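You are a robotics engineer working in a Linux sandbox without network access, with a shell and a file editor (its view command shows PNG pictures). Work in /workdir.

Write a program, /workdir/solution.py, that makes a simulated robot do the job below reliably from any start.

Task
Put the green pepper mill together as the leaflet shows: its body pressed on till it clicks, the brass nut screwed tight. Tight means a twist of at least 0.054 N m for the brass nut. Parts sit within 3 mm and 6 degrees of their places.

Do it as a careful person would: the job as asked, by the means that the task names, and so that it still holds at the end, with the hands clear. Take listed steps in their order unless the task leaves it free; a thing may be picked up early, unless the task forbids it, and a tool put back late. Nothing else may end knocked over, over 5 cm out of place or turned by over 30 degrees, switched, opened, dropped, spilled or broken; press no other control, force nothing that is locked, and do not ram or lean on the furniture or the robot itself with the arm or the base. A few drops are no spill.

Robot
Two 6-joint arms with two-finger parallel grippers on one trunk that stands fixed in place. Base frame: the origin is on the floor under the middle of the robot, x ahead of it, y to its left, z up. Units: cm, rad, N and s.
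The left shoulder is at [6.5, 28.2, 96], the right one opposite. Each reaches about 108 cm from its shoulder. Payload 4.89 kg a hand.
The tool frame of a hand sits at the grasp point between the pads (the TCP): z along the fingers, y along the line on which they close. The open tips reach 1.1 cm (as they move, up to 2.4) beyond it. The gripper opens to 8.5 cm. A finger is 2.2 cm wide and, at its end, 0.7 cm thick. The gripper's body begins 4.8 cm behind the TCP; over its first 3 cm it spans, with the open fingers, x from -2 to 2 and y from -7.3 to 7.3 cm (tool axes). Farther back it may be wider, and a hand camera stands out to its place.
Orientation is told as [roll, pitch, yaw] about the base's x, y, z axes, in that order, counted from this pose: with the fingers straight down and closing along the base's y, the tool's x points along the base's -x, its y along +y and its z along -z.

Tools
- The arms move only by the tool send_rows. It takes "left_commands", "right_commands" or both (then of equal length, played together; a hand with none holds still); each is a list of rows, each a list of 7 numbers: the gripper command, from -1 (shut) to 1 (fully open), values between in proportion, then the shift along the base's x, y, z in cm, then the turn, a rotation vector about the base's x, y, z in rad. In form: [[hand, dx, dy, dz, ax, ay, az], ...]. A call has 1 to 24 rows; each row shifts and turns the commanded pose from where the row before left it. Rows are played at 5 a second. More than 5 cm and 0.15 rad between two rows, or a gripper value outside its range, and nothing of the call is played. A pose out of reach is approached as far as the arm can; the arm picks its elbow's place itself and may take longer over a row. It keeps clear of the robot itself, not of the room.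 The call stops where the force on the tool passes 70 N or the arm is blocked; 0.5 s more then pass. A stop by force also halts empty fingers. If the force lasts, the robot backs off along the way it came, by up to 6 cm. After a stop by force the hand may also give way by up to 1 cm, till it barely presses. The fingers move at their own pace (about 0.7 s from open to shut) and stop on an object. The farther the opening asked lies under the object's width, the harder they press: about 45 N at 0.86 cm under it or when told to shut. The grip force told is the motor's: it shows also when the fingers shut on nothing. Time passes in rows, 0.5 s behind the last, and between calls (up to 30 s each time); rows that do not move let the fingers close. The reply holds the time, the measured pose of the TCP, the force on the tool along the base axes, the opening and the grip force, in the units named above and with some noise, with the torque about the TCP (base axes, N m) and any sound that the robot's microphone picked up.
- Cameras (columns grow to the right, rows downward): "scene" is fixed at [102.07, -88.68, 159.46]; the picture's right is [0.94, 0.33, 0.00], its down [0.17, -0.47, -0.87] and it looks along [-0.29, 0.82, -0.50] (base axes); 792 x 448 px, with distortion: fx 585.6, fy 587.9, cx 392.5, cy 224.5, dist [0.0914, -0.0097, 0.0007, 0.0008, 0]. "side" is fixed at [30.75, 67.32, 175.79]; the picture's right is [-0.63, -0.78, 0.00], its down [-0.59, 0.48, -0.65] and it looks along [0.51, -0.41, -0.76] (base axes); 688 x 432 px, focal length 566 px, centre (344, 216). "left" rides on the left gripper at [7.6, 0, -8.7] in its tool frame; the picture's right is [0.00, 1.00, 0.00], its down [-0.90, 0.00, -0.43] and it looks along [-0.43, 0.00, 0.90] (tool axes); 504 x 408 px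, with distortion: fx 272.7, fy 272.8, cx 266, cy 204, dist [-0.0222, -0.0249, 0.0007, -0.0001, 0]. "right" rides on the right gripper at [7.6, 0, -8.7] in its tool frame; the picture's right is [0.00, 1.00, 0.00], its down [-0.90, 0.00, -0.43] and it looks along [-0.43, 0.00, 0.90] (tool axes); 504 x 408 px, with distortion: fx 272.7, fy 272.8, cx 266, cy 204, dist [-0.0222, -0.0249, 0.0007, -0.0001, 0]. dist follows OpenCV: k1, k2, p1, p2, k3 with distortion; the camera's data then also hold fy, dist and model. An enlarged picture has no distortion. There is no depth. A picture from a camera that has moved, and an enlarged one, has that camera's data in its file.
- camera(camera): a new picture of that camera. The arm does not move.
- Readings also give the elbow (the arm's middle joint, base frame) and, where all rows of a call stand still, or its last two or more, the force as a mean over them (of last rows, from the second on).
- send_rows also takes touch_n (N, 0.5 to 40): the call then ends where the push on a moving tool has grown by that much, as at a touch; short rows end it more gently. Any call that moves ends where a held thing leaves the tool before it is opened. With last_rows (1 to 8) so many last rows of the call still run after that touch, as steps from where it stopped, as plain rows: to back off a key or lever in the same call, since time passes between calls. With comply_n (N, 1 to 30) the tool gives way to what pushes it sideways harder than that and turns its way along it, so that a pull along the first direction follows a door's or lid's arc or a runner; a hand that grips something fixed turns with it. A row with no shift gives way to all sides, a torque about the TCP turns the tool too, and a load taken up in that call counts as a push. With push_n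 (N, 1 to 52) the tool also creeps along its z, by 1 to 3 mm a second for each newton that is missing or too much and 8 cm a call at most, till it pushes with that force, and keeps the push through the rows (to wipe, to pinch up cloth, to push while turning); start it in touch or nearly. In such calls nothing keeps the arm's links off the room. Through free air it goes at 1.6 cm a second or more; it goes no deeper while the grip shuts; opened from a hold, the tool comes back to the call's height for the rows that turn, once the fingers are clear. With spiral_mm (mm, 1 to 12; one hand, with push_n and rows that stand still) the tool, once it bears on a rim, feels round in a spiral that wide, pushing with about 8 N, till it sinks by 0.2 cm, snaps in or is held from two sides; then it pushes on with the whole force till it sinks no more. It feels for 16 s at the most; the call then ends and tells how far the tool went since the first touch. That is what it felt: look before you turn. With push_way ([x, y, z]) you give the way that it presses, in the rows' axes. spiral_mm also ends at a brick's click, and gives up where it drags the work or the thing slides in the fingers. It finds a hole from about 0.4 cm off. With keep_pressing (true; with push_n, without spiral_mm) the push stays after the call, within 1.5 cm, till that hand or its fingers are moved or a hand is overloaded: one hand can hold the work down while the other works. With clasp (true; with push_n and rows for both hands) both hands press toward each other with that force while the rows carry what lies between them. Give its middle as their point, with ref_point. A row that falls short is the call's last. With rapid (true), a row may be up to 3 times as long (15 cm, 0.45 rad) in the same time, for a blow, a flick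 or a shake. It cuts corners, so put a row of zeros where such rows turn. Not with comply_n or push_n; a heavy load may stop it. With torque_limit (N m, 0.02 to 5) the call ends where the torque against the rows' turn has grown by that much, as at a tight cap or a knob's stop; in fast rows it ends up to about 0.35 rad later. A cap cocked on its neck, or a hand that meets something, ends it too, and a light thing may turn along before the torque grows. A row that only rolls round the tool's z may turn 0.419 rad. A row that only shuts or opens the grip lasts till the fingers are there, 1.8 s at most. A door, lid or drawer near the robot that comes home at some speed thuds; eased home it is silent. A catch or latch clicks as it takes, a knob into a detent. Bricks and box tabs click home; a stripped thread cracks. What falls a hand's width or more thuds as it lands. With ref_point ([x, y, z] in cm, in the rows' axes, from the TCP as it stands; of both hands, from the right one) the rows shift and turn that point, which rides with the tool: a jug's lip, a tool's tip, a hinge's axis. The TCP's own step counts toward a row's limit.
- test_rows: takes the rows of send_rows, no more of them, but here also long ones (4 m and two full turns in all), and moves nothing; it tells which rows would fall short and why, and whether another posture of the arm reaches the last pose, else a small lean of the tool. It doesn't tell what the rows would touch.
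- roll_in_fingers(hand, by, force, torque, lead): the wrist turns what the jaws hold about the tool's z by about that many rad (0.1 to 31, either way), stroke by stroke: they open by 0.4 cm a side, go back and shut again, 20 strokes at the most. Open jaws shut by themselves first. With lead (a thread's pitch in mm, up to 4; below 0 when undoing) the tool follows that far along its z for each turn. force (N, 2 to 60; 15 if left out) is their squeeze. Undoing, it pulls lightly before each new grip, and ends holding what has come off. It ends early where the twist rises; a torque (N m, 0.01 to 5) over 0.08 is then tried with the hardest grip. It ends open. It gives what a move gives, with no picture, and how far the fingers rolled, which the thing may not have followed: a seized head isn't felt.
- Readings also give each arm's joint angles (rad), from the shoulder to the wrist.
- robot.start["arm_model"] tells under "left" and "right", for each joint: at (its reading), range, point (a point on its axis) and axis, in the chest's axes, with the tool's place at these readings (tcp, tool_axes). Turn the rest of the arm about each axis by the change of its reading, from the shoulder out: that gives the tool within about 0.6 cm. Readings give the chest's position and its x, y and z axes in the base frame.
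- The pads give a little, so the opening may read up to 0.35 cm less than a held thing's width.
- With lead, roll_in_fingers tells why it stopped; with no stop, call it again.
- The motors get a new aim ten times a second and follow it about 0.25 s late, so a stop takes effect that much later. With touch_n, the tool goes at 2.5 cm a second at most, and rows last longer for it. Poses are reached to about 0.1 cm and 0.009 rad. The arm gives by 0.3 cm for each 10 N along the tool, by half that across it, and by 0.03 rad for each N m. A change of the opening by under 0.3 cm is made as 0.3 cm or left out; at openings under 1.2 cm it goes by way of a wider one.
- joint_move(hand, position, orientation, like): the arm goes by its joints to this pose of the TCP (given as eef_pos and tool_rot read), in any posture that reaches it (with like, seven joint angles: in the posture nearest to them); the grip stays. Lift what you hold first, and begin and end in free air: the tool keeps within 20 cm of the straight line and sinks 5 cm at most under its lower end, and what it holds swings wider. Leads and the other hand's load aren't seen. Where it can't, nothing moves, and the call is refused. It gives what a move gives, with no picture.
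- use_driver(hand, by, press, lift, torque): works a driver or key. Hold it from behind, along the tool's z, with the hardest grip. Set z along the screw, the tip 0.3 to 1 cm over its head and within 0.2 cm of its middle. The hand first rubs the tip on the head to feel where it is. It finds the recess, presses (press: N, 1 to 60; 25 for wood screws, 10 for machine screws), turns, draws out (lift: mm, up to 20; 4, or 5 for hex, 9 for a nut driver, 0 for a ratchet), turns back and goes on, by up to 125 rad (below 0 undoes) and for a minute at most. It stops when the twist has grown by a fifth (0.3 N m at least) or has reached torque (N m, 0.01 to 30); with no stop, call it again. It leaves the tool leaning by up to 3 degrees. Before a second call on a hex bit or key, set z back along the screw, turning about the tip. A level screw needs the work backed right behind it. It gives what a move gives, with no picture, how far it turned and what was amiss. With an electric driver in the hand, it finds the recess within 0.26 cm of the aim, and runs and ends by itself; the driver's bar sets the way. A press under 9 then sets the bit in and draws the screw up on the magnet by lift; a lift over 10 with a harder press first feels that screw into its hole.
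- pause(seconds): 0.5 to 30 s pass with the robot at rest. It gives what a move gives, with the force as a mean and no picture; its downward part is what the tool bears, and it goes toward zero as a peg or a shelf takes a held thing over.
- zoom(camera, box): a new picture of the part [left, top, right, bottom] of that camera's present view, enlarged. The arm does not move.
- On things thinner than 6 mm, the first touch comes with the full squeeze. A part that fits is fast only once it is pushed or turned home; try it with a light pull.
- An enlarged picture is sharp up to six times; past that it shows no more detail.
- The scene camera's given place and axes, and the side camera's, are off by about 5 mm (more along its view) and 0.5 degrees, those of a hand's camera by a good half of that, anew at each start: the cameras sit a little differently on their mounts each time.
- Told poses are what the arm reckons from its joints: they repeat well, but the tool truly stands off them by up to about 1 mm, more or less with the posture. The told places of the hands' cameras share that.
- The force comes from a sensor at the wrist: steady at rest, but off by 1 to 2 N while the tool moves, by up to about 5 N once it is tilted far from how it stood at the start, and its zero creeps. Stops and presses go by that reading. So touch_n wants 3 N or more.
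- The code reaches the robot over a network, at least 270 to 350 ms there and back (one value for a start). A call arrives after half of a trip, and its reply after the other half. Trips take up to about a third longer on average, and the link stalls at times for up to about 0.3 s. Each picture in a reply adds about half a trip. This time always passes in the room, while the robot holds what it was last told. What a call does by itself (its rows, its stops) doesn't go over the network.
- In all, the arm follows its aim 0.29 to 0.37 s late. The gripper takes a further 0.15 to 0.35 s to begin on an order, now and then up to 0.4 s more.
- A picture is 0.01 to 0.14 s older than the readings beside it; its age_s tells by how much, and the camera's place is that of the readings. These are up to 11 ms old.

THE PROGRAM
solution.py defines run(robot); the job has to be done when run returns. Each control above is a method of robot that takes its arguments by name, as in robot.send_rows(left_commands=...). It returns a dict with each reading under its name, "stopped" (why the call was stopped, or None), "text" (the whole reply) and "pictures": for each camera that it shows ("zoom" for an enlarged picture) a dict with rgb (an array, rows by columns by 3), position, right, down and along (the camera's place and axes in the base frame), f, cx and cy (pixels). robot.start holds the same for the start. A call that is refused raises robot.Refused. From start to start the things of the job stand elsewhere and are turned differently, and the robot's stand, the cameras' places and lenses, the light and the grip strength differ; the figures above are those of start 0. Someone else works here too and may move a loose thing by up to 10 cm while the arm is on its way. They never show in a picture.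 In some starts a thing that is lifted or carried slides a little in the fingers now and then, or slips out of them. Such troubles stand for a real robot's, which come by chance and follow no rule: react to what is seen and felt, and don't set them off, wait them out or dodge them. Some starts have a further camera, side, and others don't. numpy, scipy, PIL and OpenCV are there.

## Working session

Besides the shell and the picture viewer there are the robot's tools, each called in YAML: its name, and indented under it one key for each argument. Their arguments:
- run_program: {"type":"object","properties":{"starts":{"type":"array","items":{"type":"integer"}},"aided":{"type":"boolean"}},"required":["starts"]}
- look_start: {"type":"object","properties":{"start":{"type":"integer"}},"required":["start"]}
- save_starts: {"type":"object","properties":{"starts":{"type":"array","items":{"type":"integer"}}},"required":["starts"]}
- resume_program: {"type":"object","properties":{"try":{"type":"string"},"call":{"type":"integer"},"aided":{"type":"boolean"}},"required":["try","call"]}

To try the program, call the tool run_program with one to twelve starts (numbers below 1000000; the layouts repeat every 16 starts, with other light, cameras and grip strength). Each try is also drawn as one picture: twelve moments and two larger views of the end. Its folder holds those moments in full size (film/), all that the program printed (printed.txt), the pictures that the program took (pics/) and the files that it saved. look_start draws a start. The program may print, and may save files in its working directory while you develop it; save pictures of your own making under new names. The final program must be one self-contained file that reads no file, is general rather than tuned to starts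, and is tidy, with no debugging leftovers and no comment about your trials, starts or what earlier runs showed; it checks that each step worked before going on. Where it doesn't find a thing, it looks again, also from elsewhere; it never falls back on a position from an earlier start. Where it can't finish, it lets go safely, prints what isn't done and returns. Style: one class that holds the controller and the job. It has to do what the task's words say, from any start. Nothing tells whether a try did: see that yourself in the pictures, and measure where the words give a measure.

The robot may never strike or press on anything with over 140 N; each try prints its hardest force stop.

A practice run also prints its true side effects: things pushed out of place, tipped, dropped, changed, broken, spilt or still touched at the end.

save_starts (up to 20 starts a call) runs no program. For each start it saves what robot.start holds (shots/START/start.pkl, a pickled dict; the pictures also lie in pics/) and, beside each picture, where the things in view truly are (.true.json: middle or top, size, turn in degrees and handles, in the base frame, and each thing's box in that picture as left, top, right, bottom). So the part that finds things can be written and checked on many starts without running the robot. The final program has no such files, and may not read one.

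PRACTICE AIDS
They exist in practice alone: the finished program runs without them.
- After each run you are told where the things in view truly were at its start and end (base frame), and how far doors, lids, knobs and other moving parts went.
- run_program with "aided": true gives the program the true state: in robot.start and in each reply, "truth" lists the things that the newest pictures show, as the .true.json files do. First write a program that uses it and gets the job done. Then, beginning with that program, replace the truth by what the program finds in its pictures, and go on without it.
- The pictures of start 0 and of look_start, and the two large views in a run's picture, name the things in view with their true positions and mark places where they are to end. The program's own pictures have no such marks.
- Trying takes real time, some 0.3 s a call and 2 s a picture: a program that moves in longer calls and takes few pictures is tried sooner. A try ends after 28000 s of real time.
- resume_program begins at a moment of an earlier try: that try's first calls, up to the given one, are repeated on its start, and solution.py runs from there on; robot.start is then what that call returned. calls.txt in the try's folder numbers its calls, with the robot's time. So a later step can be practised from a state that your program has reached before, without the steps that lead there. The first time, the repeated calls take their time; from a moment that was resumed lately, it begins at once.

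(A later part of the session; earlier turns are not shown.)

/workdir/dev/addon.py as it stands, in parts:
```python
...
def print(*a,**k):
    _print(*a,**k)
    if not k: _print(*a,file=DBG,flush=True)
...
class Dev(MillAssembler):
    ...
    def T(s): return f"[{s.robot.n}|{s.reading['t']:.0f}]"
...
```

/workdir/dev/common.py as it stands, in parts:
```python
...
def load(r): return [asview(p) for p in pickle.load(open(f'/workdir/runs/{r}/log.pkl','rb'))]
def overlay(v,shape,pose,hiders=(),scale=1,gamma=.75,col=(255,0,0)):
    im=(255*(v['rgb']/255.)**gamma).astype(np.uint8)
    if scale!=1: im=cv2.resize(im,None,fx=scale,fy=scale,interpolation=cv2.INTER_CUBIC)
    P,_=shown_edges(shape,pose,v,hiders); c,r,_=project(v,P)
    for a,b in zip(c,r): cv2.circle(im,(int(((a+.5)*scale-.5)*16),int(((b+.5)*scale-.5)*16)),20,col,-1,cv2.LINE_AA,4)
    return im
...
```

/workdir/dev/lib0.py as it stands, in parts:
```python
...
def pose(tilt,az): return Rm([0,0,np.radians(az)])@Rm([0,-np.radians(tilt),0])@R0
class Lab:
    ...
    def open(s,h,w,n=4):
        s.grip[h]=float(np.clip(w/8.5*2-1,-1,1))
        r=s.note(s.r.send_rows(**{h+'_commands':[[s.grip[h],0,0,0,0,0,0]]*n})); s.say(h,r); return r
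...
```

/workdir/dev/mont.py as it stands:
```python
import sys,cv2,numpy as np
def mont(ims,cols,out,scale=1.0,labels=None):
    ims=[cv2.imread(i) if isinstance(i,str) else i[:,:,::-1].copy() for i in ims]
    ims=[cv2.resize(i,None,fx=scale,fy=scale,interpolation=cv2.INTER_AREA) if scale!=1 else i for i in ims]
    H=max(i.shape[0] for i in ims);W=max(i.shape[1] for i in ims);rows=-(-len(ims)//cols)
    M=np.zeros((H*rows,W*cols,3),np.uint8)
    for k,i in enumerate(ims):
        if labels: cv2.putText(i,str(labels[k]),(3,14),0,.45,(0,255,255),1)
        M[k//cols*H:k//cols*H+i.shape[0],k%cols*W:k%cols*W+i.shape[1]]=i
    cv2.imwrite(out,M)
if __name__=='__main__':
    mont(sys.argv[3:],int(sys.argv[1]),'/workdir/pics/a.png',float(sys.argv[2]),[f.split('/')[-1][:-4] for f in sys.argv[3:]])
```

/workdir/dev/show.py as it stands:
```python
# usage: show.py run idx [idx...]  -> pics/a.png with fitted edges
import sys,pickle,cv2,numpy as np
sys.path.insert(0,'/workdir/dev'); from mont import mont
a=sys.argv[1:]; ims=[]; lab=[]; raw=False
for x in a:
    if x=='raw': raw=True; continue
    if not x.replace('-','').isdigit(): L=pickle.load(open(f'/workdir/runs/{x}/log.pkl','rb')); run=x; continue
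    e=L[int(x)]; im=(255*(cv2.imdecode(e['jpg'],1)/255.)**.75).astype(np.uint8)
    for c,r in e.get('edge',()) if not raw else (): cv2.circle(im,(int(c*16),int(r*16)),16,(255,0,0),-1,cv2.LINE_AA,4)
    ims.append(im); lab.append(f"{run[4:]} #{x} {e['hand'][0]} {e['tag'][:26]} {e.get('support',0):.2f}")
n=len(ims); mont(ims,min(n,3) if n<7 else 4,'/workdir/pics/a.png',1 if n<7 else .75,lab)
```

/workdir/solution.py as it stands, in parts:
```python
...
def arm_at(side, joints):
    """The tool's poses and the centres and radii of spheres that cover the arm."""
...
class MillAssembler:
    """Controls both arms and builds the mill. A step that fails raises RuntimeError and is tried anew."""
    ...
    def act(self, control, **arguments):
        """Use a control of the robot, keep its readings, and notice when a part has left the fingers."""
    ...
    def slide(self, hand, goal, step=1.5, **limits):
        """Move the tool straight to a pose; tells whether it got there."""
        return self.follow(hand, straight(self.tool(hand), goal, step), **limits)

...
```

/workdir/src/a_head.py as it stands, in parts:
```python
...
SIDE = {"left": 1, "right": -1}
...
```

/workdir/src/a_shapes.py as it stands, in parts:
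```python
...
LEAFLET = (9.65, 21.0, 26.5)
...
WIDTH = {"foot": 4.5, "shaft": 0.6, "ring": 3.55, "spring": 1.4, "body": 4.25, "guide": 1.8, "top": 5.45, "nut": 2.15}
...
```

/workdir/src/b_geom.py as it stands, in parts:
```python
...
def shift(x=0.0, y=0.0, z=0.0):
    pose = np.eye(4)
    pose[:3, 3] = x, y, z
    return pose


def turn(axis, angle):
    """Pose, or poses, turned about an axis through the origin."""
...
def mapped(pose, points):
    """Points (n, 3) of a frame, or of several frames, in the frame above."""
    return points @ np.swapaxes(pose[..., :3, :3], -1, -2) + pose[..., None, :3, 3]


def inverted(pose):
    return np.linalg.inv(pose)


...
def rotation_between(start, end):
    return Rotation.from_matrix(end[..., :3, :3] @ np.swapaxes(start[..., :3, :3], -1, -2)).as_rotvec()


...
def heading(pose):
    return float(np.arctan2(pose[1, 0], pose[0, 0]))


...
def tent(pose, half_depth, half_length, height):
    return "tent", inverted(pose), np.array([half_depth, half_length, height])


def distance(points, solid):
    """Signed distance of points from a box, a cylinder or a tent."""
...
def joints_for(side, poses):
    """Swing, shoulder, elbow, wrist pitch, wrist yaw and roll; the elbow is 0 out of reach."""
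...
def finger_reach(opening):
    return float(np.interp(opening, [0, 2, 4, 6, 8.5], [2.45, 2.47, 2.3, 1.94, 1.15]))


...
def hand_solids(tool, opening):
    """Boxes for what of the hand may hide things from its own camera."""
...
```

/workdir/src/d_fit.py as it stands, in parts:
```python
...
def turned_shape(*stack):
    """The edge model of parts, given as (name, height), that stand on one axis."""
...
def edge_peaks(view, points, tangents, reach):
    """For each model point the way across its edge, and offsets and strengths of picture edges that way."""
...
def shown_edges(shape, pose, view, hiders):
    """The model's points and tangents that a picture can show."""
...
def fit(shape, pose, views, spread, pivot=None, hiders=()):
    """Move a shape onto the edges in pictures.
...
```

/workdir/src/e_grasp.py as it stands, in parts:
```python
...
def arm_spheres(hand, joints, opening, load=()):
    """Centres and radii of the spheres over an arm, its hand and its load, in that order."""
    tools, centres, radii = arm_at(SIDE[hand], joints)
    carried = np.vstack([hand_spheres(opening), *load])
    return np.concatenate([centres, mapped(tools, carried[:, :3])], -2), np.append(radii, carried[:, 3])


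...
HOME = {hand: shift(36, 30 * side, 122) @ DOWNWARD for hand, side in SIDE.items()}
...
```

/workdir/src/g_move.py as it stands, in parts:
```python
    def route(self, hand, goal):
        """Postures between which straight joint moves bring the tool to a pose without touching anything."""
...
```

```bash
cd /workdir && cp solution.py dev/sol_019.py; tail -n +10 runs/019_start1/dbg.txt | head -16; tail -n +10 runs/019_start10/dbg.txt | cut -c1-170
```

```text
[37|66] == place_foot
[37|66] == add shaft
[37|66] pick shaft right tilt 40 world 40 [ 74.66 -10.04  98.76]
    track #20 [0.52 0.52] err[-0.23 -0.22  0.16] lean 0/0
    track #21 [0.51 0.51] err[-0.13 -0.17  0.05] lean 0/0
    track #22 [0.46 0.49] err[-0.12 -0.16  0.07] lean 0/0
    hold #23 [0.41 0.46]  [-0.02  0.   -0.01] 0.1 err[-0.12 -0.16  0.06] lean 0/0
    opening 0.6 30.8
    hold #24 [0.46 0.55]  [-0. -0. -0.] 0.1 err[-0.1  -0.18  0.  ] lean 0/0
    mill #25 [0.84] moved [-0.13 -0.06  0.02] err[-0.18 -0.19  0.09] lean 0/0
    mill #26 [0.8] moved [ 0.07  0.01 -0.03] err[-0.12 -0.18  0.06] lean 0/0
    hold #27 [0.34 0.55] SLID [-0.14 -0.01  0.21] 3.5 err[ 0.11 -0.08  0.19] lean 3/0
   [61|111] lowered, short 1.08 [0.4, 2.7, 0.2] [71.18 -0.18 90.62]
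    hold #28 [0.55 0.58]  [-0. -0. -0.] 0.1 err[ 0.13 -0.1   0.12] lean 0/3
   [65|116] lowered, short 1.11 [0.3, 2.1, 0.6] [71.18 -0.18 90.62]
    hold #29 [0.54 0.55]  [ 0. -0.  0.] 0.0 err[ 0.09 -0.16  0.1 ] lean 0/4
[41|60] == place_foot
[41|60] == add shaft
[41|60] pick shaft right tilt 40 world 40 [79.11 -4.43 98.74]
    track #24 [0.46 0.46] err[ 0.23 -0.17  0.16] lean 0/0
    track #25 [0.46 0.49] err[ 0.21 -0.18  0.15] lean 0/0
    track #26 [0.46 0.47] err[ 0.2  -0.19  0.15] lean 0/0
    hold #27 [0.49 0.52]  [ 0.01 -0.02  0.  ] 0.1 err[ 0.2  -0.21  0.17] lean 0/0
    opening 0.59 36.0
    hold #28 [0.53 0.51]  [0. 0. 0.] 0.1 err[ 0.17 -0.21  0.14] lean 0/0
    mill #29 [0.8] moved [ 0.   -0.1  -0.04] err[ 0.08 -0.16  0.17] lean 0/0
    mill #30 [0.75] moved [ 0.12  0.03 -0.03] err[ 0.2  -0.14  0.14] lean 0/0
    hold #31 [0.49 0.53]  [0. 0. 0.] 0.1 err[ 0.13 -0.15  0.11] lean 0/0
   [66|112] lowered, short -0.05 [-1.2, -1.3, -0.1] [64.   -4.04 90.7 ]
   [69|115] seated shaft True #32 [0.66] err[ 0.2  -0.14  0.1 ] lean 0/0
[69|115] == add ring
[69|115] pick ring right tilt 42 world 42 [61.52 14.68 93.64]
    track #33 [0.92 0.92] err[ 0.11 -0.11  0.15] lean 0/0
    track #34 [0.89 0.9 ] err[ 0.17 -0.13  0.15] lean 0/0
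    track #35 [0.85 0.82] err[ 0.16 -0.12  0.15] lean 0/0
    hold #36 [0.8  0.81]  [-0.01 -0.01 -0.  ] 0.1 err[ 0.2  -0.17  0.15] lean 0/0
    opening 3.56 37.8
    hold #37 [0.7  0.72]  [-0.01 -0.01  0.  ] 0.1 err[ 0.21 -0.07  0.19] lean 0/0
    mill #38 [0.44] moved [-0.12 -0.01  0.05] err[ 0.08 -0.14  0.19] lean 0/0
    mill #39 [0.44] moved [ 0.07  0.01 -0.03] err[ 0.15 -0.14  0.16] lean 0/0
    hold #40 [0.7 0.7]  [-0.    0.01  0.  ] 0.0 err[ 0.18 -0.07  0.18] lean 0/0
   [96|166] lowered, short -0.02 [-0.7, -0.6, 0.0] [63.95 -4.04 91.76]
   [99|169] seated ring True #41 [0.94] err[ 0.25 -0.14  0.16] lean 0/0
[99|169] == add spring
[99|169] pick spring right tilt 42 world 42 [ 66.01 -19.16  93.25]
    track #42 [0.72 0.76] err[ 0.65 -0.4  -0.14] lean 0/0
    track #43 [0.71 0.72] err[ 0.21 -0.18  0.12] lean 0/0
    track #44 [0.73 0.76] err[ 0.2  -0.18  0.12] lean 0/0
    hold #45 [0.84 0.84]  [-0.02 -0.   -0.01] 0.0 err[ 0.2  -0.14  0.15] lean 0/0
    opening 1.49 38.0
    hold #46 [0.82 0.78]  [-0.02 -0.   -0.01] 0.0 err[ 0.17 -0.12  0.19] lean 0/0
    mill #47 [0.47] moved [-0.07  0.    0.01] err[ 0.08 -0.14  0.17] lean 0/0
    mill #48 [0.45] moved [ 0.05  0.01 -0.02] err[ 0.13 -0.13  0.16] lean 0/0
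    hold #49 [0.83 0.84]  [-0.01 -0.   -0.01] 0.0 err[ 0.13 -0.06  0.22] lean 0/0
   [123|214] lowered, short 0.03 [-1.2, -0.7, 0.3] [63.93 -4.03 93.36]
   [126|217] seated spring True #50 [0.73] err[ 0.23 -0.13  0.16] lean 0/0
[126|217] == add body
[126|217] pick body left tilt 50 world 50 [79.64 13.74 97.39]
    track #51 [0.79 0.79] err[0.1  0.05 0.12] lean 0/0
    track #52 [0.77 0.81] err[0.1  0.05 0.13] lean 0/0
    track #53 [0.73 0.72] err[0.11 0.05 0.13] lean 0/0
    hold #54 [0.52 0.78]  [-0.01  0.01  0.01] 0.2 err[ 0.01 -0.    0.14] lean 0/0
    opening 4.32 37.8
    hold #55 [0.53 0.79]  [-0.   -0.01  0.  ] 0.1 err[ 0.03 -0.    0.12] lean 0/0
    mill #56 [0.52] moved [-0.04  0.11  0.01] err[ 0.09 -0.02  0.16] lean 0/0
    mill #57 [0.5] moved [-0.02  0.    0.01] err[ 0.07 -0.02  0.17] lean 0/0
    hold #58 [0.57 0.79] SLID [-0.13  0.01  0.05] 4.0 err[ 0.11 -0.07  0.18] lean 4/3
   [155|280] lowered, short 0.08 [2.1, -0.6, -0.3] [63.87 -3.92 91.82]
   [158|284] seated body True #59 [0.75] err[ 0.07 -0.02  0.12] lean 0/0
[158|284] == press_body
    mill #60 [0.59] moved [-0.03 -0.02  0.09] err[ 0.04 -0.04  0.26] lean 0/0
      heard : snap
      stopped send_rows stopped in row 3 (left hand): the held thing left the tool; the commanded pose is now the measured one
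[168|307] == add guide
[168|307] pick guide left tilt 20 world 20 [64.19  4.23 94.6 ]
    track #61 [0.81 0.81] err[0.04 0.07 0.18] lean 0/0
    track #62 [0.78 0.76] err[0.09 0.04 0.14] lean 0/0
    track #63 [0.76 0.84] err[0.08 0.05 0.14] lean 0/0
    hold #64 [0.8  0.82]  [ 0.02 -0.01  0.01] 0.1 err[0.05 0.05 0.15] lean 0/1
    opening 1.81 37.4
    hold #65 [0.75 0.77]  [ 0.01  0.   -0.  ] 0.1 err[0.04 0.08 0.19] lean 0/1
    mill #66 [0.46] moved [ 0.19 -0.01 -0.16] err[ 0.24 -0.05  0.1 ] lean 0/0
    mill #67 [0.38] moved [-0.12 -0.01  0.07] err[ 0.12 -0.06  0.17] lean 0/0
    hold #68 [0.76 0.77]  [0.01 0.   0.  ] 0.0 err[0.09 0.01 0.14] lean 0/1
   [195|357] lowered, short -0.02 [0.5, 0.0, 0.4] [ 63.92  -3.96 101.77]
   [198|361] seated guide True #69 [0.75] err[0.12 0.04 0.12] lean 0/0
[198|361] == add top
[198|361] pick top right tilt 20 world 20 [72.   13.74 93.17]
    track #70 [0.77 0.77] err[ 0.18 -0.12  0.2 ] lean 0/0
    track #71 [0.72 0.71] err[ 0.17 -0.14  0.21] lean 0/0
    track #72 [0.67 0.62] err[ 0.17 -0.14  0.21] lean 0/0
    hold #73 [0.6  0.61]  [ 0.01 -0.    0.  ] 0.0 err[ 0.17 -0.15  0.21] lean 0/0
    opening 5.43 37.7
    hold #74 [0.69 0.7 ]  [-0.01 -0.   -0.  ] 0.0 err[ 0.17 -0.13  0.22] lean 0/0
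    mill #75 [0.43] moved [-0.16 -0.06 -0.03] err[-0.04 -0.12  0.13] lean 0/0
    mill #76 [0.42] moved [ 0.26 -0.03  0.02] err[ 0.22 -0.15  0.15] lean 0/0
    hold #77 [0.66 0.68]  [ 0.01  0.   -0.  ] 0.0 err[ 0.22 -0.12  0.17] lean 0/1
   [225|416] lowered, short 0.01 [-0.4, -0.3, 0.4] [ 64.02  -4.05 103.25]
   [228|419] seated top True #78 [0.71] err[ 0.22 -0.15  0.15] lean 0/0
[228|419] == add nut
[228|419] pick nut right tilt 0 world 0 [74.32  5.15 92.92]
    track #79 [0.74 0.74] err[ 0.22 -0.1   0.15] lean 0/0
    track #80 [0.68 0.71] err[ 0.28 -0.16  0.11] lean 0/0
    track #81 [0.72 0.82] err[ 0.28 -0.17  0.12] lean 0/0
    hold #82 [0.89 0.9 ]  [-0.  0. -0.] 0.1 err[ 0.29 -0.15  0.13] lean 0/0
    opening 2.13 38.1
    hold #83 [0.85 0.85]  [-0.   -0.01 -0.  ] 0.0 err[ 0.25 -0.15  0.11] lean 0/0
    mill #84 [0.49] moved [ 0.   -0.   -0.01] err[ 0.23 -0.15  0.14] lean 0/0
    mill #85 [0.51] moved [-0.01  0.   -0.03] err[ 0.22 -0.15  0.11] lean 0/0
    hold #86 [0.87 0.88]  [ 0. -0.  0.] 0.1 err[ 0.13 -0.15  0.13] lean 0/0
   [252|463] lowered, short 0.06 [-0.4, -0.1, 1.1] [ 64.02  -4.05 108.11]
   [255|466] seated nut True #87 [0.83] err[ 0.32 -0.15  0.11] lean 0/0
[255|466] == tighten
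    mill #88 [0.39] moved [-0.07  0.04  0.  ] err[ 0.15 -0.11  0.11] lean 0/0
    mill #89 [0.41] moved [0.03 0.01 0.07] err[ 0.17 -0.09  0.18] lean 0/0
, 2.087, 4.122, 1.36, -0.017]
right_elbow: [27.1, -34.59, 132.1]
chest position: [-0.02, -0.02, 96.02]
chest axes: [[1.0, 0.0, 0.0], [0.0, 1.0, 0.0], [0.0, 0.0, 1.0]]
fingers rolled: 18.326
strokes: 7
, 2.087, 4.122, 1.36, -0.017]
right_elbow: [27.1, -34.59, 132.1]
chest position: [-0.02, -0.02, 96.02]
chest axes: [[1.0, 0.0, 0.0], [0.0, 1.0, 0.0], [0.0, 0.0, 1.0]]
fingers rolled: 15.708
strokes: 6
      stopped roll_in_fingers the twist at the wrist rose to the torque asked for
2.1]
chest position: [-0.02, -0.02, 96.02]
chest axes: [[1.0, 0.0, 0.0], [0.0, 1.0, 0.0], [0.0, 0.0, 1.0]]
fingers rolled: 4.049
strokes: 4
stopped: the twist at the wrist rose to the torque asked for
[0.06, 0.11, 0.06] [0.7, -0.6, 0.4]
[0.09, 0.03, 0.11] [0.1, -0.8, 0.3]
```

View /workdir/runs/019_start10/film.png

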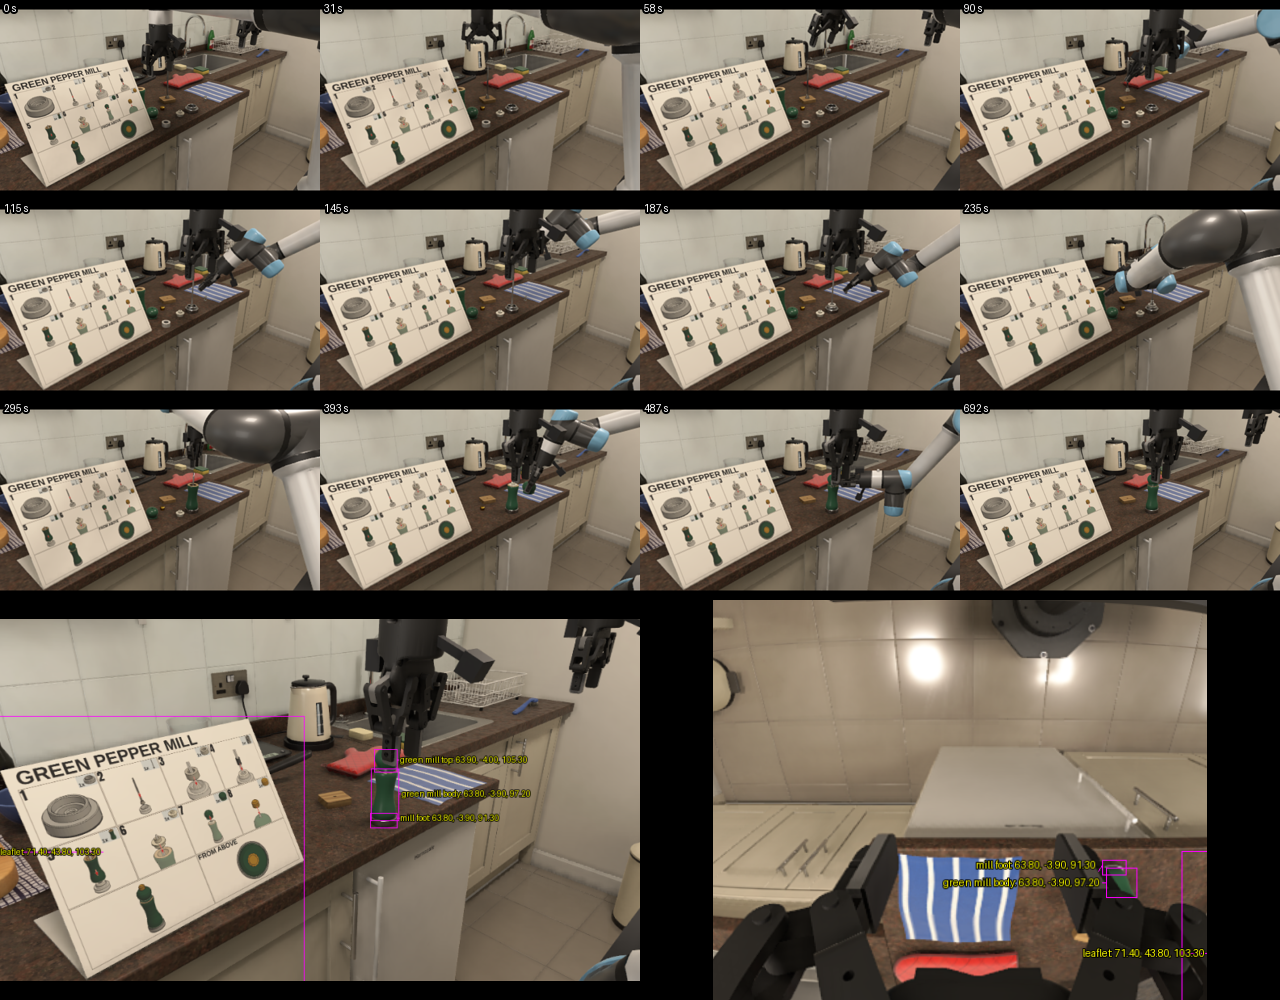

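```bash
cd /workdir && ls runs/019_start10 runs/019_start10/pics | head -20 | tr '\n' ' '; echo; sed -n 30,45p runs/019_start10/calls.txt | cut -c1-150; cat >> dev/common.py <<'EOF'
def log(r):
    L=pickle.load(open(f'/workdir/runs/{r}/log.pkl','rb'))
    for v in L:
        v['rgb']=cv2.imdecode(v['jpg'],1); v['hiders']=hand_solids(v['tool'],v['opening'])
    return L
def crop(im,c,r,half,scale=1):
    im=np.pad(im,((half,half),(half,half),(0,0))); c,r=int(np.clip(c,0,im.shape[1]-2*half)),int(np.clip(r,0,im.shape[0]-2*half)); return im[r:r+2*half,c:c+2*half]
EOF
python - <<'EOF'
exec(open('/workdir/dev/common.py').read())
L=log('019_start1'); ims=[]; sh=turned_shape(('shaft',0.))
for i in (23,24,27):
    v=L[i]; n,h=v['held'][v['hand']]; P=v['tool']@h
    ims.append((255*(v['rgb']/255.)**.75).astype(np.uint8))
for i in (23,24,27):
    v=L[i]; n,h=v['held'][v['hand']]; P=v['tool']@h
    ims.append(overlay(v,sh,P))
mont(ims,3,'pics/a.png')
EOF
```

```text
runs/019_start10: calls.txt dbg.txt film film.png log.pkl pics printed.txt solution.py state126.pkl state158.pkl state168.pkl state198.pkl state228.pkl state255.pkl state283.pkl state41.pkl state69.pkl state99.pkl  
30 54.6 s zoom
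31 58.1 s send_rows
32 59.9 s send_rows
33 60.1 s zoom
34 60.8 s zoom
35 61.5 s zoom
36 62.1 s zoom
37 62.8 s zoom
38 63.6 s zoom
39 64.2 s zoom
40 64.8 s zoom
41 65.4 s zoom
42 71.3 s send_rows
43 73.0 s send_rows
44 77.0 s send_rows
45 77.3 s zoom
```

View /workdir/pics/a.png

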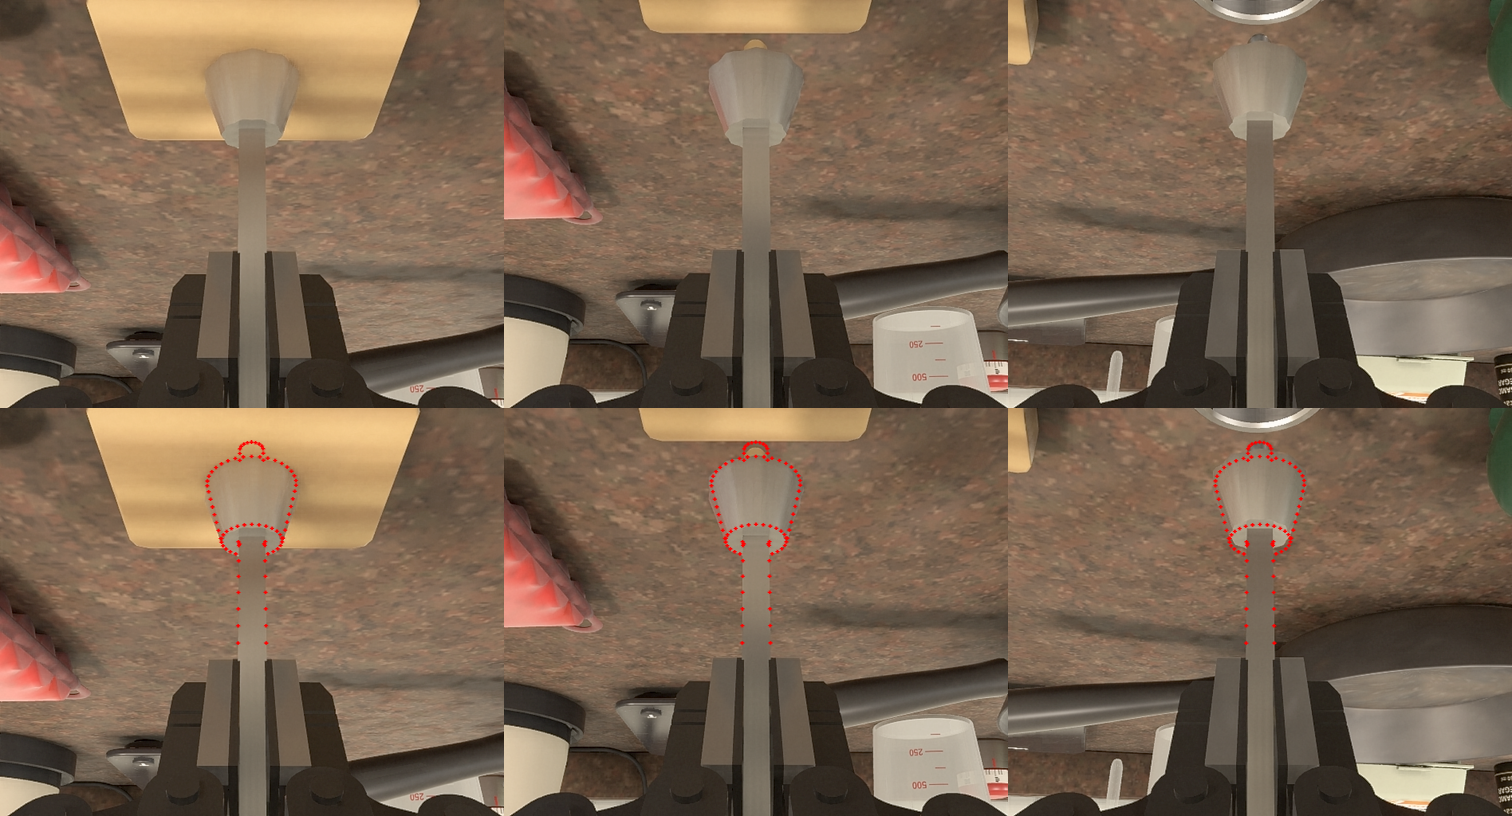

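```bash
cd /workdir && cat >> src/d_fit.py <<'EOF'


def imprint(shape, pose, view):
    """The edge model of a part as one picture shows it, which is truer than its drawing from that side."""
    points, tangents = shown_edges(shape, pose, view, ())
    if len(points) < 24:
        return shape
    across, places, strengths = edge_peaks(view, points, tangents, 0.15)
    strengths = strengths * np.exp(-0.5 * (places / 0.05) ** 2)
    clear = strengths.max(1) > 0.2
    points = points + across * np.take_along_axis(places, strengths.argmax(1)[:, None], 1)
    edges = mapped(inverted(pose), points[clear]), tangents[clear] @ pose[:3, :3]
    return lambda eye: edges
EOF
cat > dev/t_hold.py <<'EOF'
exec(open('/workdir/dev/common.py').read())
for r in sys.argv[1:]:
    L=log(r); print(r); cur=None
    for i,v in enumerate(L):
        if v['tag']!='check_hold': continue
        n,h=v['held'][v['hand']]; sh=turned_shape((n,0.)); contact=v['tool']@shift(z=finger_reach(WIDTH[n])-.8)
        if L[i-1]['tag']=='track':
            P,s=fit(sh,v['tool']@h,[v],(0.015, 0.05, 0.015, 0.003, 0.003, 0.003),contact); h0=inverted(v['tool'])@P; imp=imprint(sh,P,v); k=0
            t0=mapped(inverted(v['tool']),np.array([v['truth'][n]['centre']]))[0]
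        k+=1
        if k>3: continue
        o=[]
        for m in (sh,imp):
            _,s0=fit(m,v['tool']@h0,[v],(0.01, 0.02, 0.01, 0.002, 0.002, 0.002),contact)
            P,s=fit(m,v['tool']@h0,[v],(0.35, 0.04, 0.35, 0.02, 0.15, 0.02),contact); a=inverted(v['tool'])@P
            o.append(f"{s0:.2f} {s:.2f} {((a-h0)[:3,3]@h0[:3,:3])@(h0[:3,:3].T@np.stack([np.cross([0,1,0],h0[:3,2]),[0,1,0],h0[:3,2]],1))} {np.degrees(rotation_between(h0,a)[1]):5.1f}")
        t=mapped(inverted(v['tool']),np.array([v['truth'][n]['centre']]))[0]-t0
        print(f'  {i} {n:6}',' | '.join(o),'| true',np.array([t@np.cross([0,1,0],h0[:3,2]),t@h0[:3,2]]).round(1),v['truth'][n]['tilt'])
EOF
python dev/t_hold.py 019_start1 019_start10
```

```text
019_start1
  23 shaft  0.42 0.47 [-0.38 -0.01  0.19]   3.0 | 0.78 0.78 [ 0. -0. -0.]   0.0 | true [0. 0.] 0
  24 shaft  0.46 0.55 [-0.23 -0.04  0.11]   2.4 | 0.75 0.77 [-0.1  -0.    0.04]   1.2 | true [-0.   0.1] 0
  27 shaft  0.33 0.55 [-0.32  0.   -0.05]   3.6 | 0.32 0.73 [-0.04 -0.   -0.16]   0.1 | true [ 0.  -0.2] 0
019_start10
  27 shaft  0.50 0.52 [-0.15 -0.01  0.07]   0.6 | 0.82 0.82 [-0.  0.  0.]  -0.0 | true [0. 0.] 0
  28 shaft  0.53 0.51 [ 0.09  0.01 -0.01]  -1.6 | 0.75 0.76 [-0.07  0.01  0.03]   0.3 | true [0. 0.] 0
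  31 shaft  0.49 0.49 [0.19 0.02 0.01]  -5.5 | 0.69 0.69 [-0.07  0.    0.02]   0.6 | true [-0.2  0.1] 0
  36 ring   0.80 0.81 [ 0.03 -0.   -0.  ]  -0.3 | 0.89 0.89 [ 0.01 -0.   -0.  ]   0.0 | true [0. 0.] 0
  37 ring   0.70 0.72 [ 0.2  -0.   -0.05]  -0.5 | 0.77 0.77 [ 0.05 -0.   -0.01]  -0.0 | true [-0.1 -0. ] 0
  40 ring   0.70 0.70 [ 0.11  0.   -0.03]  -0.3 | 0.75 0.75 [ 0.04  0.   -0.01]   0.1 | true [-0. -0.] 0
  45 spring 0.85 0.82 [-0.03 -0.01  0.37]  -1.9 | 0.94 0.85 [ 0.04 -0.    0.36]  -3.8 | true [0. 0.] 0
  46 spring 0.85 0.84 [-0.02 -0.01  0.1 ]  -0.3 | 0.91 0.81 [-0.11 -0.01  0.16]  -3.1 | true [ 0. -0.] 0
  49 spring 0.83 0.84 [-0.06 -0.    0.07]   1.4 | 0.83 0.82 [ 0.01 -0.01  0.07]  -1.1 | true [ 0.1 -0. ] 0
  54 body   0.54 0.78 [0.14 0.01 0.05]  -0.6 | 0.93 0.93 [-0. -0.  0.]   0.1 | true [0. 0.] 0
  55 body   0.52 0.79 [0.03 0.   0.06]   1.2 | 0.68 0.73 [-0.09 -0.01  0.02]   2.2 | true [-0.  0.] 0
  58 body   0.53 0.79 [-0.26  0.01  0.08]   3.9 | 0.43 0.76 [-0.4  -0.01  0.04]   5.0 | true [-0.  0.] 3
  64 guide  0.80 0.82 [-0.04 -0.02  0.02]   0.2 | 0.89 0.89 [-0.01 -0.    0.01]  -0.0 | true [0. 0.] 1
  65 guide  0.75 0.77 [-0.05 -0.01  0.03]   0.2 | 0.82 0.82 [-0.01  0.    0.01]  -0.0 | true [ 0. -0.] 1
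  68 guide  0.75 0.77 [-0.04 -0.01  0.01]   0.4 | 0.78 0.78 [-0.01  0.01 -0.01]   0.2 | true [-0.1  0. ] 1
  73 top    0.59 0.60 [-0.02 -0.01  0.  ]  -0.1 | 0.94 0.94 [-0. -0. -0.]   0.1 | true [0. 0.] 0
  74 top    0.70 0.69 [ 0.01 -0.01  0.  ]  -0.3 | 0.82 0.86 [ 0.04 -0.   -0.01]  -1.8 | true [-0. -0.] 0
  77 top    0.66 0.68 [-0.03  0.    0.01]  -0.3 | 0.84 0.86 [-0.01  0.01  0.01]  -0.9 | true [-0.4  0. ] 1
  82 nut    0.89 0.90 [-0.08  0.    0.16]  -0.7 | 0.96 0.96 [-0.03  0.    0.07]  -0.4 | true [0. 0.] 0
  83 nut    0.85 0.85 [-0.04 -0.    0.11]  -0.9 | 0.90 0.91 [ 0.   -0.01  0.04]  -0.7 | true [0. 0.] 0
  86 nut    0.86 0.88 [-0.08 -0.01  0.21]  -1.9 | 0.90 0.94 [-0.05 -0.02  0.15]  -1.8 | true [ 0.3 -0. ] 0
```

```bash
cd /workdir && python - <<'EOF'
exec(open('/workdir/dev/common.py').read())
S=pickle.load(open('runs/019_start10/state41.pkl','rb'))
print(S['edge'],S['level'],S['height_error'],[(f[0],inverted(f[1])[:3,3],round(np.degrees(heading(inverted(f[1]))),1)) for f in S['furniture']])
T=tent(shift(71.4,42.8,90)@turn('z',np.radians(2)),*LEAFLET)
L=log('019_start10')
for i,v in enumerate(L):
    p,r=arm_spheres(v['hand'],joints_for(SIDE[v['hand']],v['tool']),v['opening']); d=distance(p,T)-r
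    if d.min()<3: print(i,v['tag'],v['hand'],v['tool'][:3,3],round(d.min(),1),d.argmin(),p[d.argmin()])
EOF
ls runs/019_start10/film | head -30 | tr '\n' ' '
```

```text
58.0 90.10997916750064 {'left': np.float64(0.20704734274977454), 'right': np.float64(0.0)} [('box', array([106.  ,   0.  ,  90.11]), np.float64(0.0)), ('box', array([116.  ,   0.  ,  90.11]), np.float64(0.0)), ('tent', array([71.25, 42.8 , 90.11]), np.float64(3.2))]
13 identify left [78.25  4.49 97.57] 1.6 9 [ 63.83  21.7  114.51]
53 track left [79.75 13.89 97.28] 1.0 9 [ 61.75  21.49 106.99]
54 check_hold left [79.68 13.82 97.37] 1.1 9 [ 61.69  21.43 107.09]
55 check_hold left [ 79.69  13.83 101.35] 2.4 9 [ 61.71  21.43 111.08]
00_0s.png 01_31s.png 02_58s.png 03_90s.png 04_115s.png 05_145s.png 06_187s.png 07_235s.png 08_295s.png 09_393s.png 10_487s.png 11_692s.png 
```

```bash
cd /workdir && python - <<'EOF'
exec(open('/workdir/dev/common.py').read())
fs=sorted(glob.glob('runs/019_start10/film/*.png')); ims=[cv2.imread(f,0).astype(np.float32) for f in fs]; H,W=ims[0].shape
for f,i in zip(fs,ims): print(f[-12:],np.round(cv2.phaseCorrelate(ims[0][int(.55*H):int(.9*H),int(.05*W):int(.3*W)],i[int(.55*H):int(.9*H),int(.05*W):int(.3*W)])[0],1),end=' ')
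L=log('019_start10'); print()
for i in range(10,24): print(i,L[i]['n'],L[i]['tag'],L[i]['tool'][:3,3],L[i]['tool'][:3,2],list(L[i]['things']))
EOF
sed -n 22,33p runs/019_start10/calls.txt | tr '\n' ';'
```

```text
lm/00_0s.png [0. 0.] m/01_31s.png [0.  0.1] m/02_58s.png [0.5 0.4] m/03_90s.png [0.5 0.5] /04_115s.png [0.5 0.4] /05_145s.png [0.5 0.5] /06_187s.png [0.5 0.4] /07_235s.png [0.5 0.5] /08_295s.png [0.6 0.4] /09_393s.png [0.5 0.4] /10_487s.png [0.5 0.4] /11_692s.png [-6.2  3.1] 
10 23 overview [ 69.9    8.02 121.55] [ 0.47 -0.   -0.88] []
11 24 calibrate_hand [ 70.09   7.75 121.81] [ 0.47 -0.   -0.88] []
12 25 identify [ 69.96   8.04 121.75] [ 0.47 -0.   -0.88] ['rack']
13 27 identify [78.25  4.49 97.57] [ 0.47 -0.   -0.88] ['rack']
14 30 identify [ 80.18  27.24 118.26] [ 0.34  0.   -0.94] ['rack']
15 33 identify [ 55.49  14.83 113.28] [ 0.34 -0.   -0.94] ['rack', 'shaft']
16 34 identify [ 55.49  14.83 113.29] [ 0.34 -0.   -0.94] ['rack', 'shaft']
17 35 identify [ 55.5   14.83 113.29] [ 0.34 -0.   -0.94] ['rack', 'shaft']
18 36 identify [ 55.5   14.83 113.29] [ 0.34 -0.   -0.94] ['rack', 'shaft', 'body']
19 37 identify [ 55.5   14.83 113.29] [ 0.34 -0.   -0.94] ['rack', 'shaft', 'body', 'top']
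20 38 identify [ 55.5   14.83 113.29] [ 0.34 -0.   -0.94] ['rack', 'shaft', 'body', 'top', 'foot']
21 39 identify [ 55.5   14.83 113.29] [ 0.34 -0.   -0.94] ['rack', 'shaft', 'body', 'top', 'foot', 'guide']
22 40 identify [ 55.5   14.83 113.29] [ 0.34 -0.   -0.94] ['rack', 'shaft', 'body', 'top', 'foot', 'guide', 'ring']
23 41 identify [ 55.5   14.83 113.29] [ 0.34 -0.   -0.94] ['rack', 'shaft', 'body', 'top', 'foot', 'guide', 'ring', 'nut']
22 42.7 s send_rows;23 43.0 s zoom;24 44.8 s zoom;25 46.4 s zoom;26 49.4 s send_rows;27 49.7 s zoom;28 51.7 s send_rows;29 54.3 s send_rows;30 54.6 s zoom;31 58.1 s send_rows;32 59.9 s send_rows;33 60.1 s zoom;
```

```bash
cd /workdir && cat >> dev/common.py <<'EOF'
def job_from(run,n,tools=None,openings=None):
    g=globals()
    exec(''.join(open(f).read() for f in sorted(glob.glob('/workdir/src/[f-z]_*.py'))),g)
    J=g['MillAssembler'].__new__(g['MillAssembler']); J.__dict__.update(pickle.load(open(f'/workdir/runs/{run}/state{n}.pkl','rb')))
    class R: start=pickle.load(open('/workdir/shots/0/start.pkl','rb'))
    J.robot=R; J.T=dict(HOME); J.O=dict.fromkeys(SIDE,8.5); J.tool=lambda h:J.T[h]; J.opening=lambda h:J.O[h]
    return J
EOF
python - <<'EOF'
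exec(open('/workdir/dev/common.py').read())
L=log('019_start10'); J=job_from('019_start10',41)
T=tent(shift(71.4,42.8,90)@turn('z',np.radians(2)),*LEAFLET)
for i in (12,13,14):
    J.T['left']=L[i]['tool']; J.things=L[i]['things']; R=J.route('left',L[i+1]['tool'])
    for a,b in zip(R,R[1:]):
        q=np.linspace(a,b,60); p,r=arm_spheres('left',q,8.5); d=distance(p,T)-r; k=np.unravel_index(d.argmin(),d.shape)
        print(i,round(d.min(),1),k,p[k],r[k[1]])
EOF
python dev/show.py 019_start10 raw 0 5 8 12 13 14
```

```text
12 1.6 (np.int64(59), np.int64(9)) [ 63.83  21.7  114.51] 5.5
13 1.6 (np.int64(0), np.int64(9)) [ 63.83  21.7  114.51] 5.5
13 2.4 (np.int64(38), np.int64(27)) [ 70.01  19.97 120.84] 2.3
14 2.9 (np.int64(15), np.int64(82)) [ 73.75  27.19 119.41] 0.05
14 13.1 (np.int64(59), np.int64(81)) [ 56.86  19.73 112.61] 0.05
```

```bash
cd /workdir && python - <<'EOF'
exec(open('/workdir/dev/common.py').read())
L=log('019_start10'); J=job_from('019_start10',41); Q=[]
for i in (12,13,14):
    J.T['left']=L[i]['tool']; J.things=L[i]['things']; R=J.route('left',L[i+1]['tool'])
    for a,b in zip(R,R[1:]): Q+=np.linspace(a,b,6)[1:].round(4).tolist()
import subprocess
src=''.join(open(f).read() for f in sorted(glob.glob('src/[a-z]_*.py')))
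src+=f'''
def run(robot):
    J=MillAssembler.__new__(MillAssembler); J.robot=robot; J.reading=robot.start; J.held={{}}; J.asked=dict.fromkeys(SIDE,8.5); J.bias=dict.fromkeys(SIDE,np.zeros(3))
    J.act('pause',seconds=.5); last=None
    for k,q in enumerate({Q[:18]}):
        J.slide('left',arm_at(1,np.array(q))[0],3)
        r=robot.camera(camera='scene'); tr=r['truth']; tr=tr['things'] if isinstance(tr,dict) else tr
        t=[t['centre'] for t in tr if t['name']=='leaflet']
        if t!=last: print(k,J.reading['left_eef_pos'],t)
        last=t
'''
open('solution.py','w').write(src)
EOF
```

```text
(no output)
```

resume_program:
  try: "019_start10"
  call: 25
  aided: true

```text
start 10: the program ran to its end; ended at 80 s after 37 calls; force stops 0; side effects: none; picture: runs/020_start10/film.png
truly, at the start (base frame, cm): mill foot middle [63.8, -3.9, 91.3], turned 6.0 degrees; mill shaft middle [79.4, -3.7, 99.7], turned -109.0 degrees; grinding ring middle [62.1, 15.1, 90.9], turned 112.0 degrees; mill spring middle [66.5, -18.5, 91.2], turned 66.0 degrees; shaft guide middle [64.1, 3.9, 91.3], turned 87.0 degrees; green mill top middle [71.9, 13.9, 92.2], turned 121.0 degrees; green mill body middle [80.0, 14.0, 95.6], turned -90.0 degrees; brass nut middle [74.1, 5.2, 90.8], turned -17.0 degrees; leaflet middle [71.4, 42.8, 103.3], turned -88.0 degrees; shaft rack middle [79.4, -3.7, 90.9], turned -109.0 degrees; salt mill nut middle [98.0, 39.0, 108.4], turned to 0.0 degrees (shut 0.0, open 180.0); salt mill head middle [98.0, 39.0, 105.2], turned to 0.0 degrees (shut 0.0, open 360.0)
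truly, at the end (base frame, cm): mill foot middle [63.8, -3.9, 91.3], turned 6.0 degrees; mill shaft middle [79.4, -3.7, 99.7], turned -109.0 degrees; grinding ring middle [62.1, 15.1, 90.9], turned 112.0 degrees; mill spring middle [66.5, -18.5, 91.2], turned 66.0 degrees; shaft guide middle [64.1, 3.9, 91.3], turned 87.0 degrees; green mill top middle [71.9, 13.9, 92.2], turned 121.0 degrees; green mill body middle [80.0, 14.0, 95.6], turned -90.0 degrees; brass nut middle [74.1, 5.2, 90.8], turned -17.0 degrees; leaflet middle [71.4, 43.3, 103.3], turned -87.0 degrees; salt mill nut middle [98.0, 39.0, 108.4], turned to 0.0 degrees (shut 0.0, open 180.0); shaft rack middle [79.4, -3.7, 90.9], turned -109.0 degrees; salt mill head middle [98.0, 39.0, 105.2], turned to 0.0 degrees (shut 0.0, open 360.0)
truly, parts that move: salt mill nut turns from 0 (shut) to 180 (open) degrees: 0 at the start, 0 to 0 on the way, 0 at the end; salt mill head turns from 0 (shut) to 360 (open) degrees: 0 at the start, 0 to 0 on the way, 0 at the end
0 [72.41, 6.99, 117.12] [[71.4, 42.8, 103.3]]
12 [80.56, 18.34, 114.81] [[71.4, 43.3, 103.3]]
```

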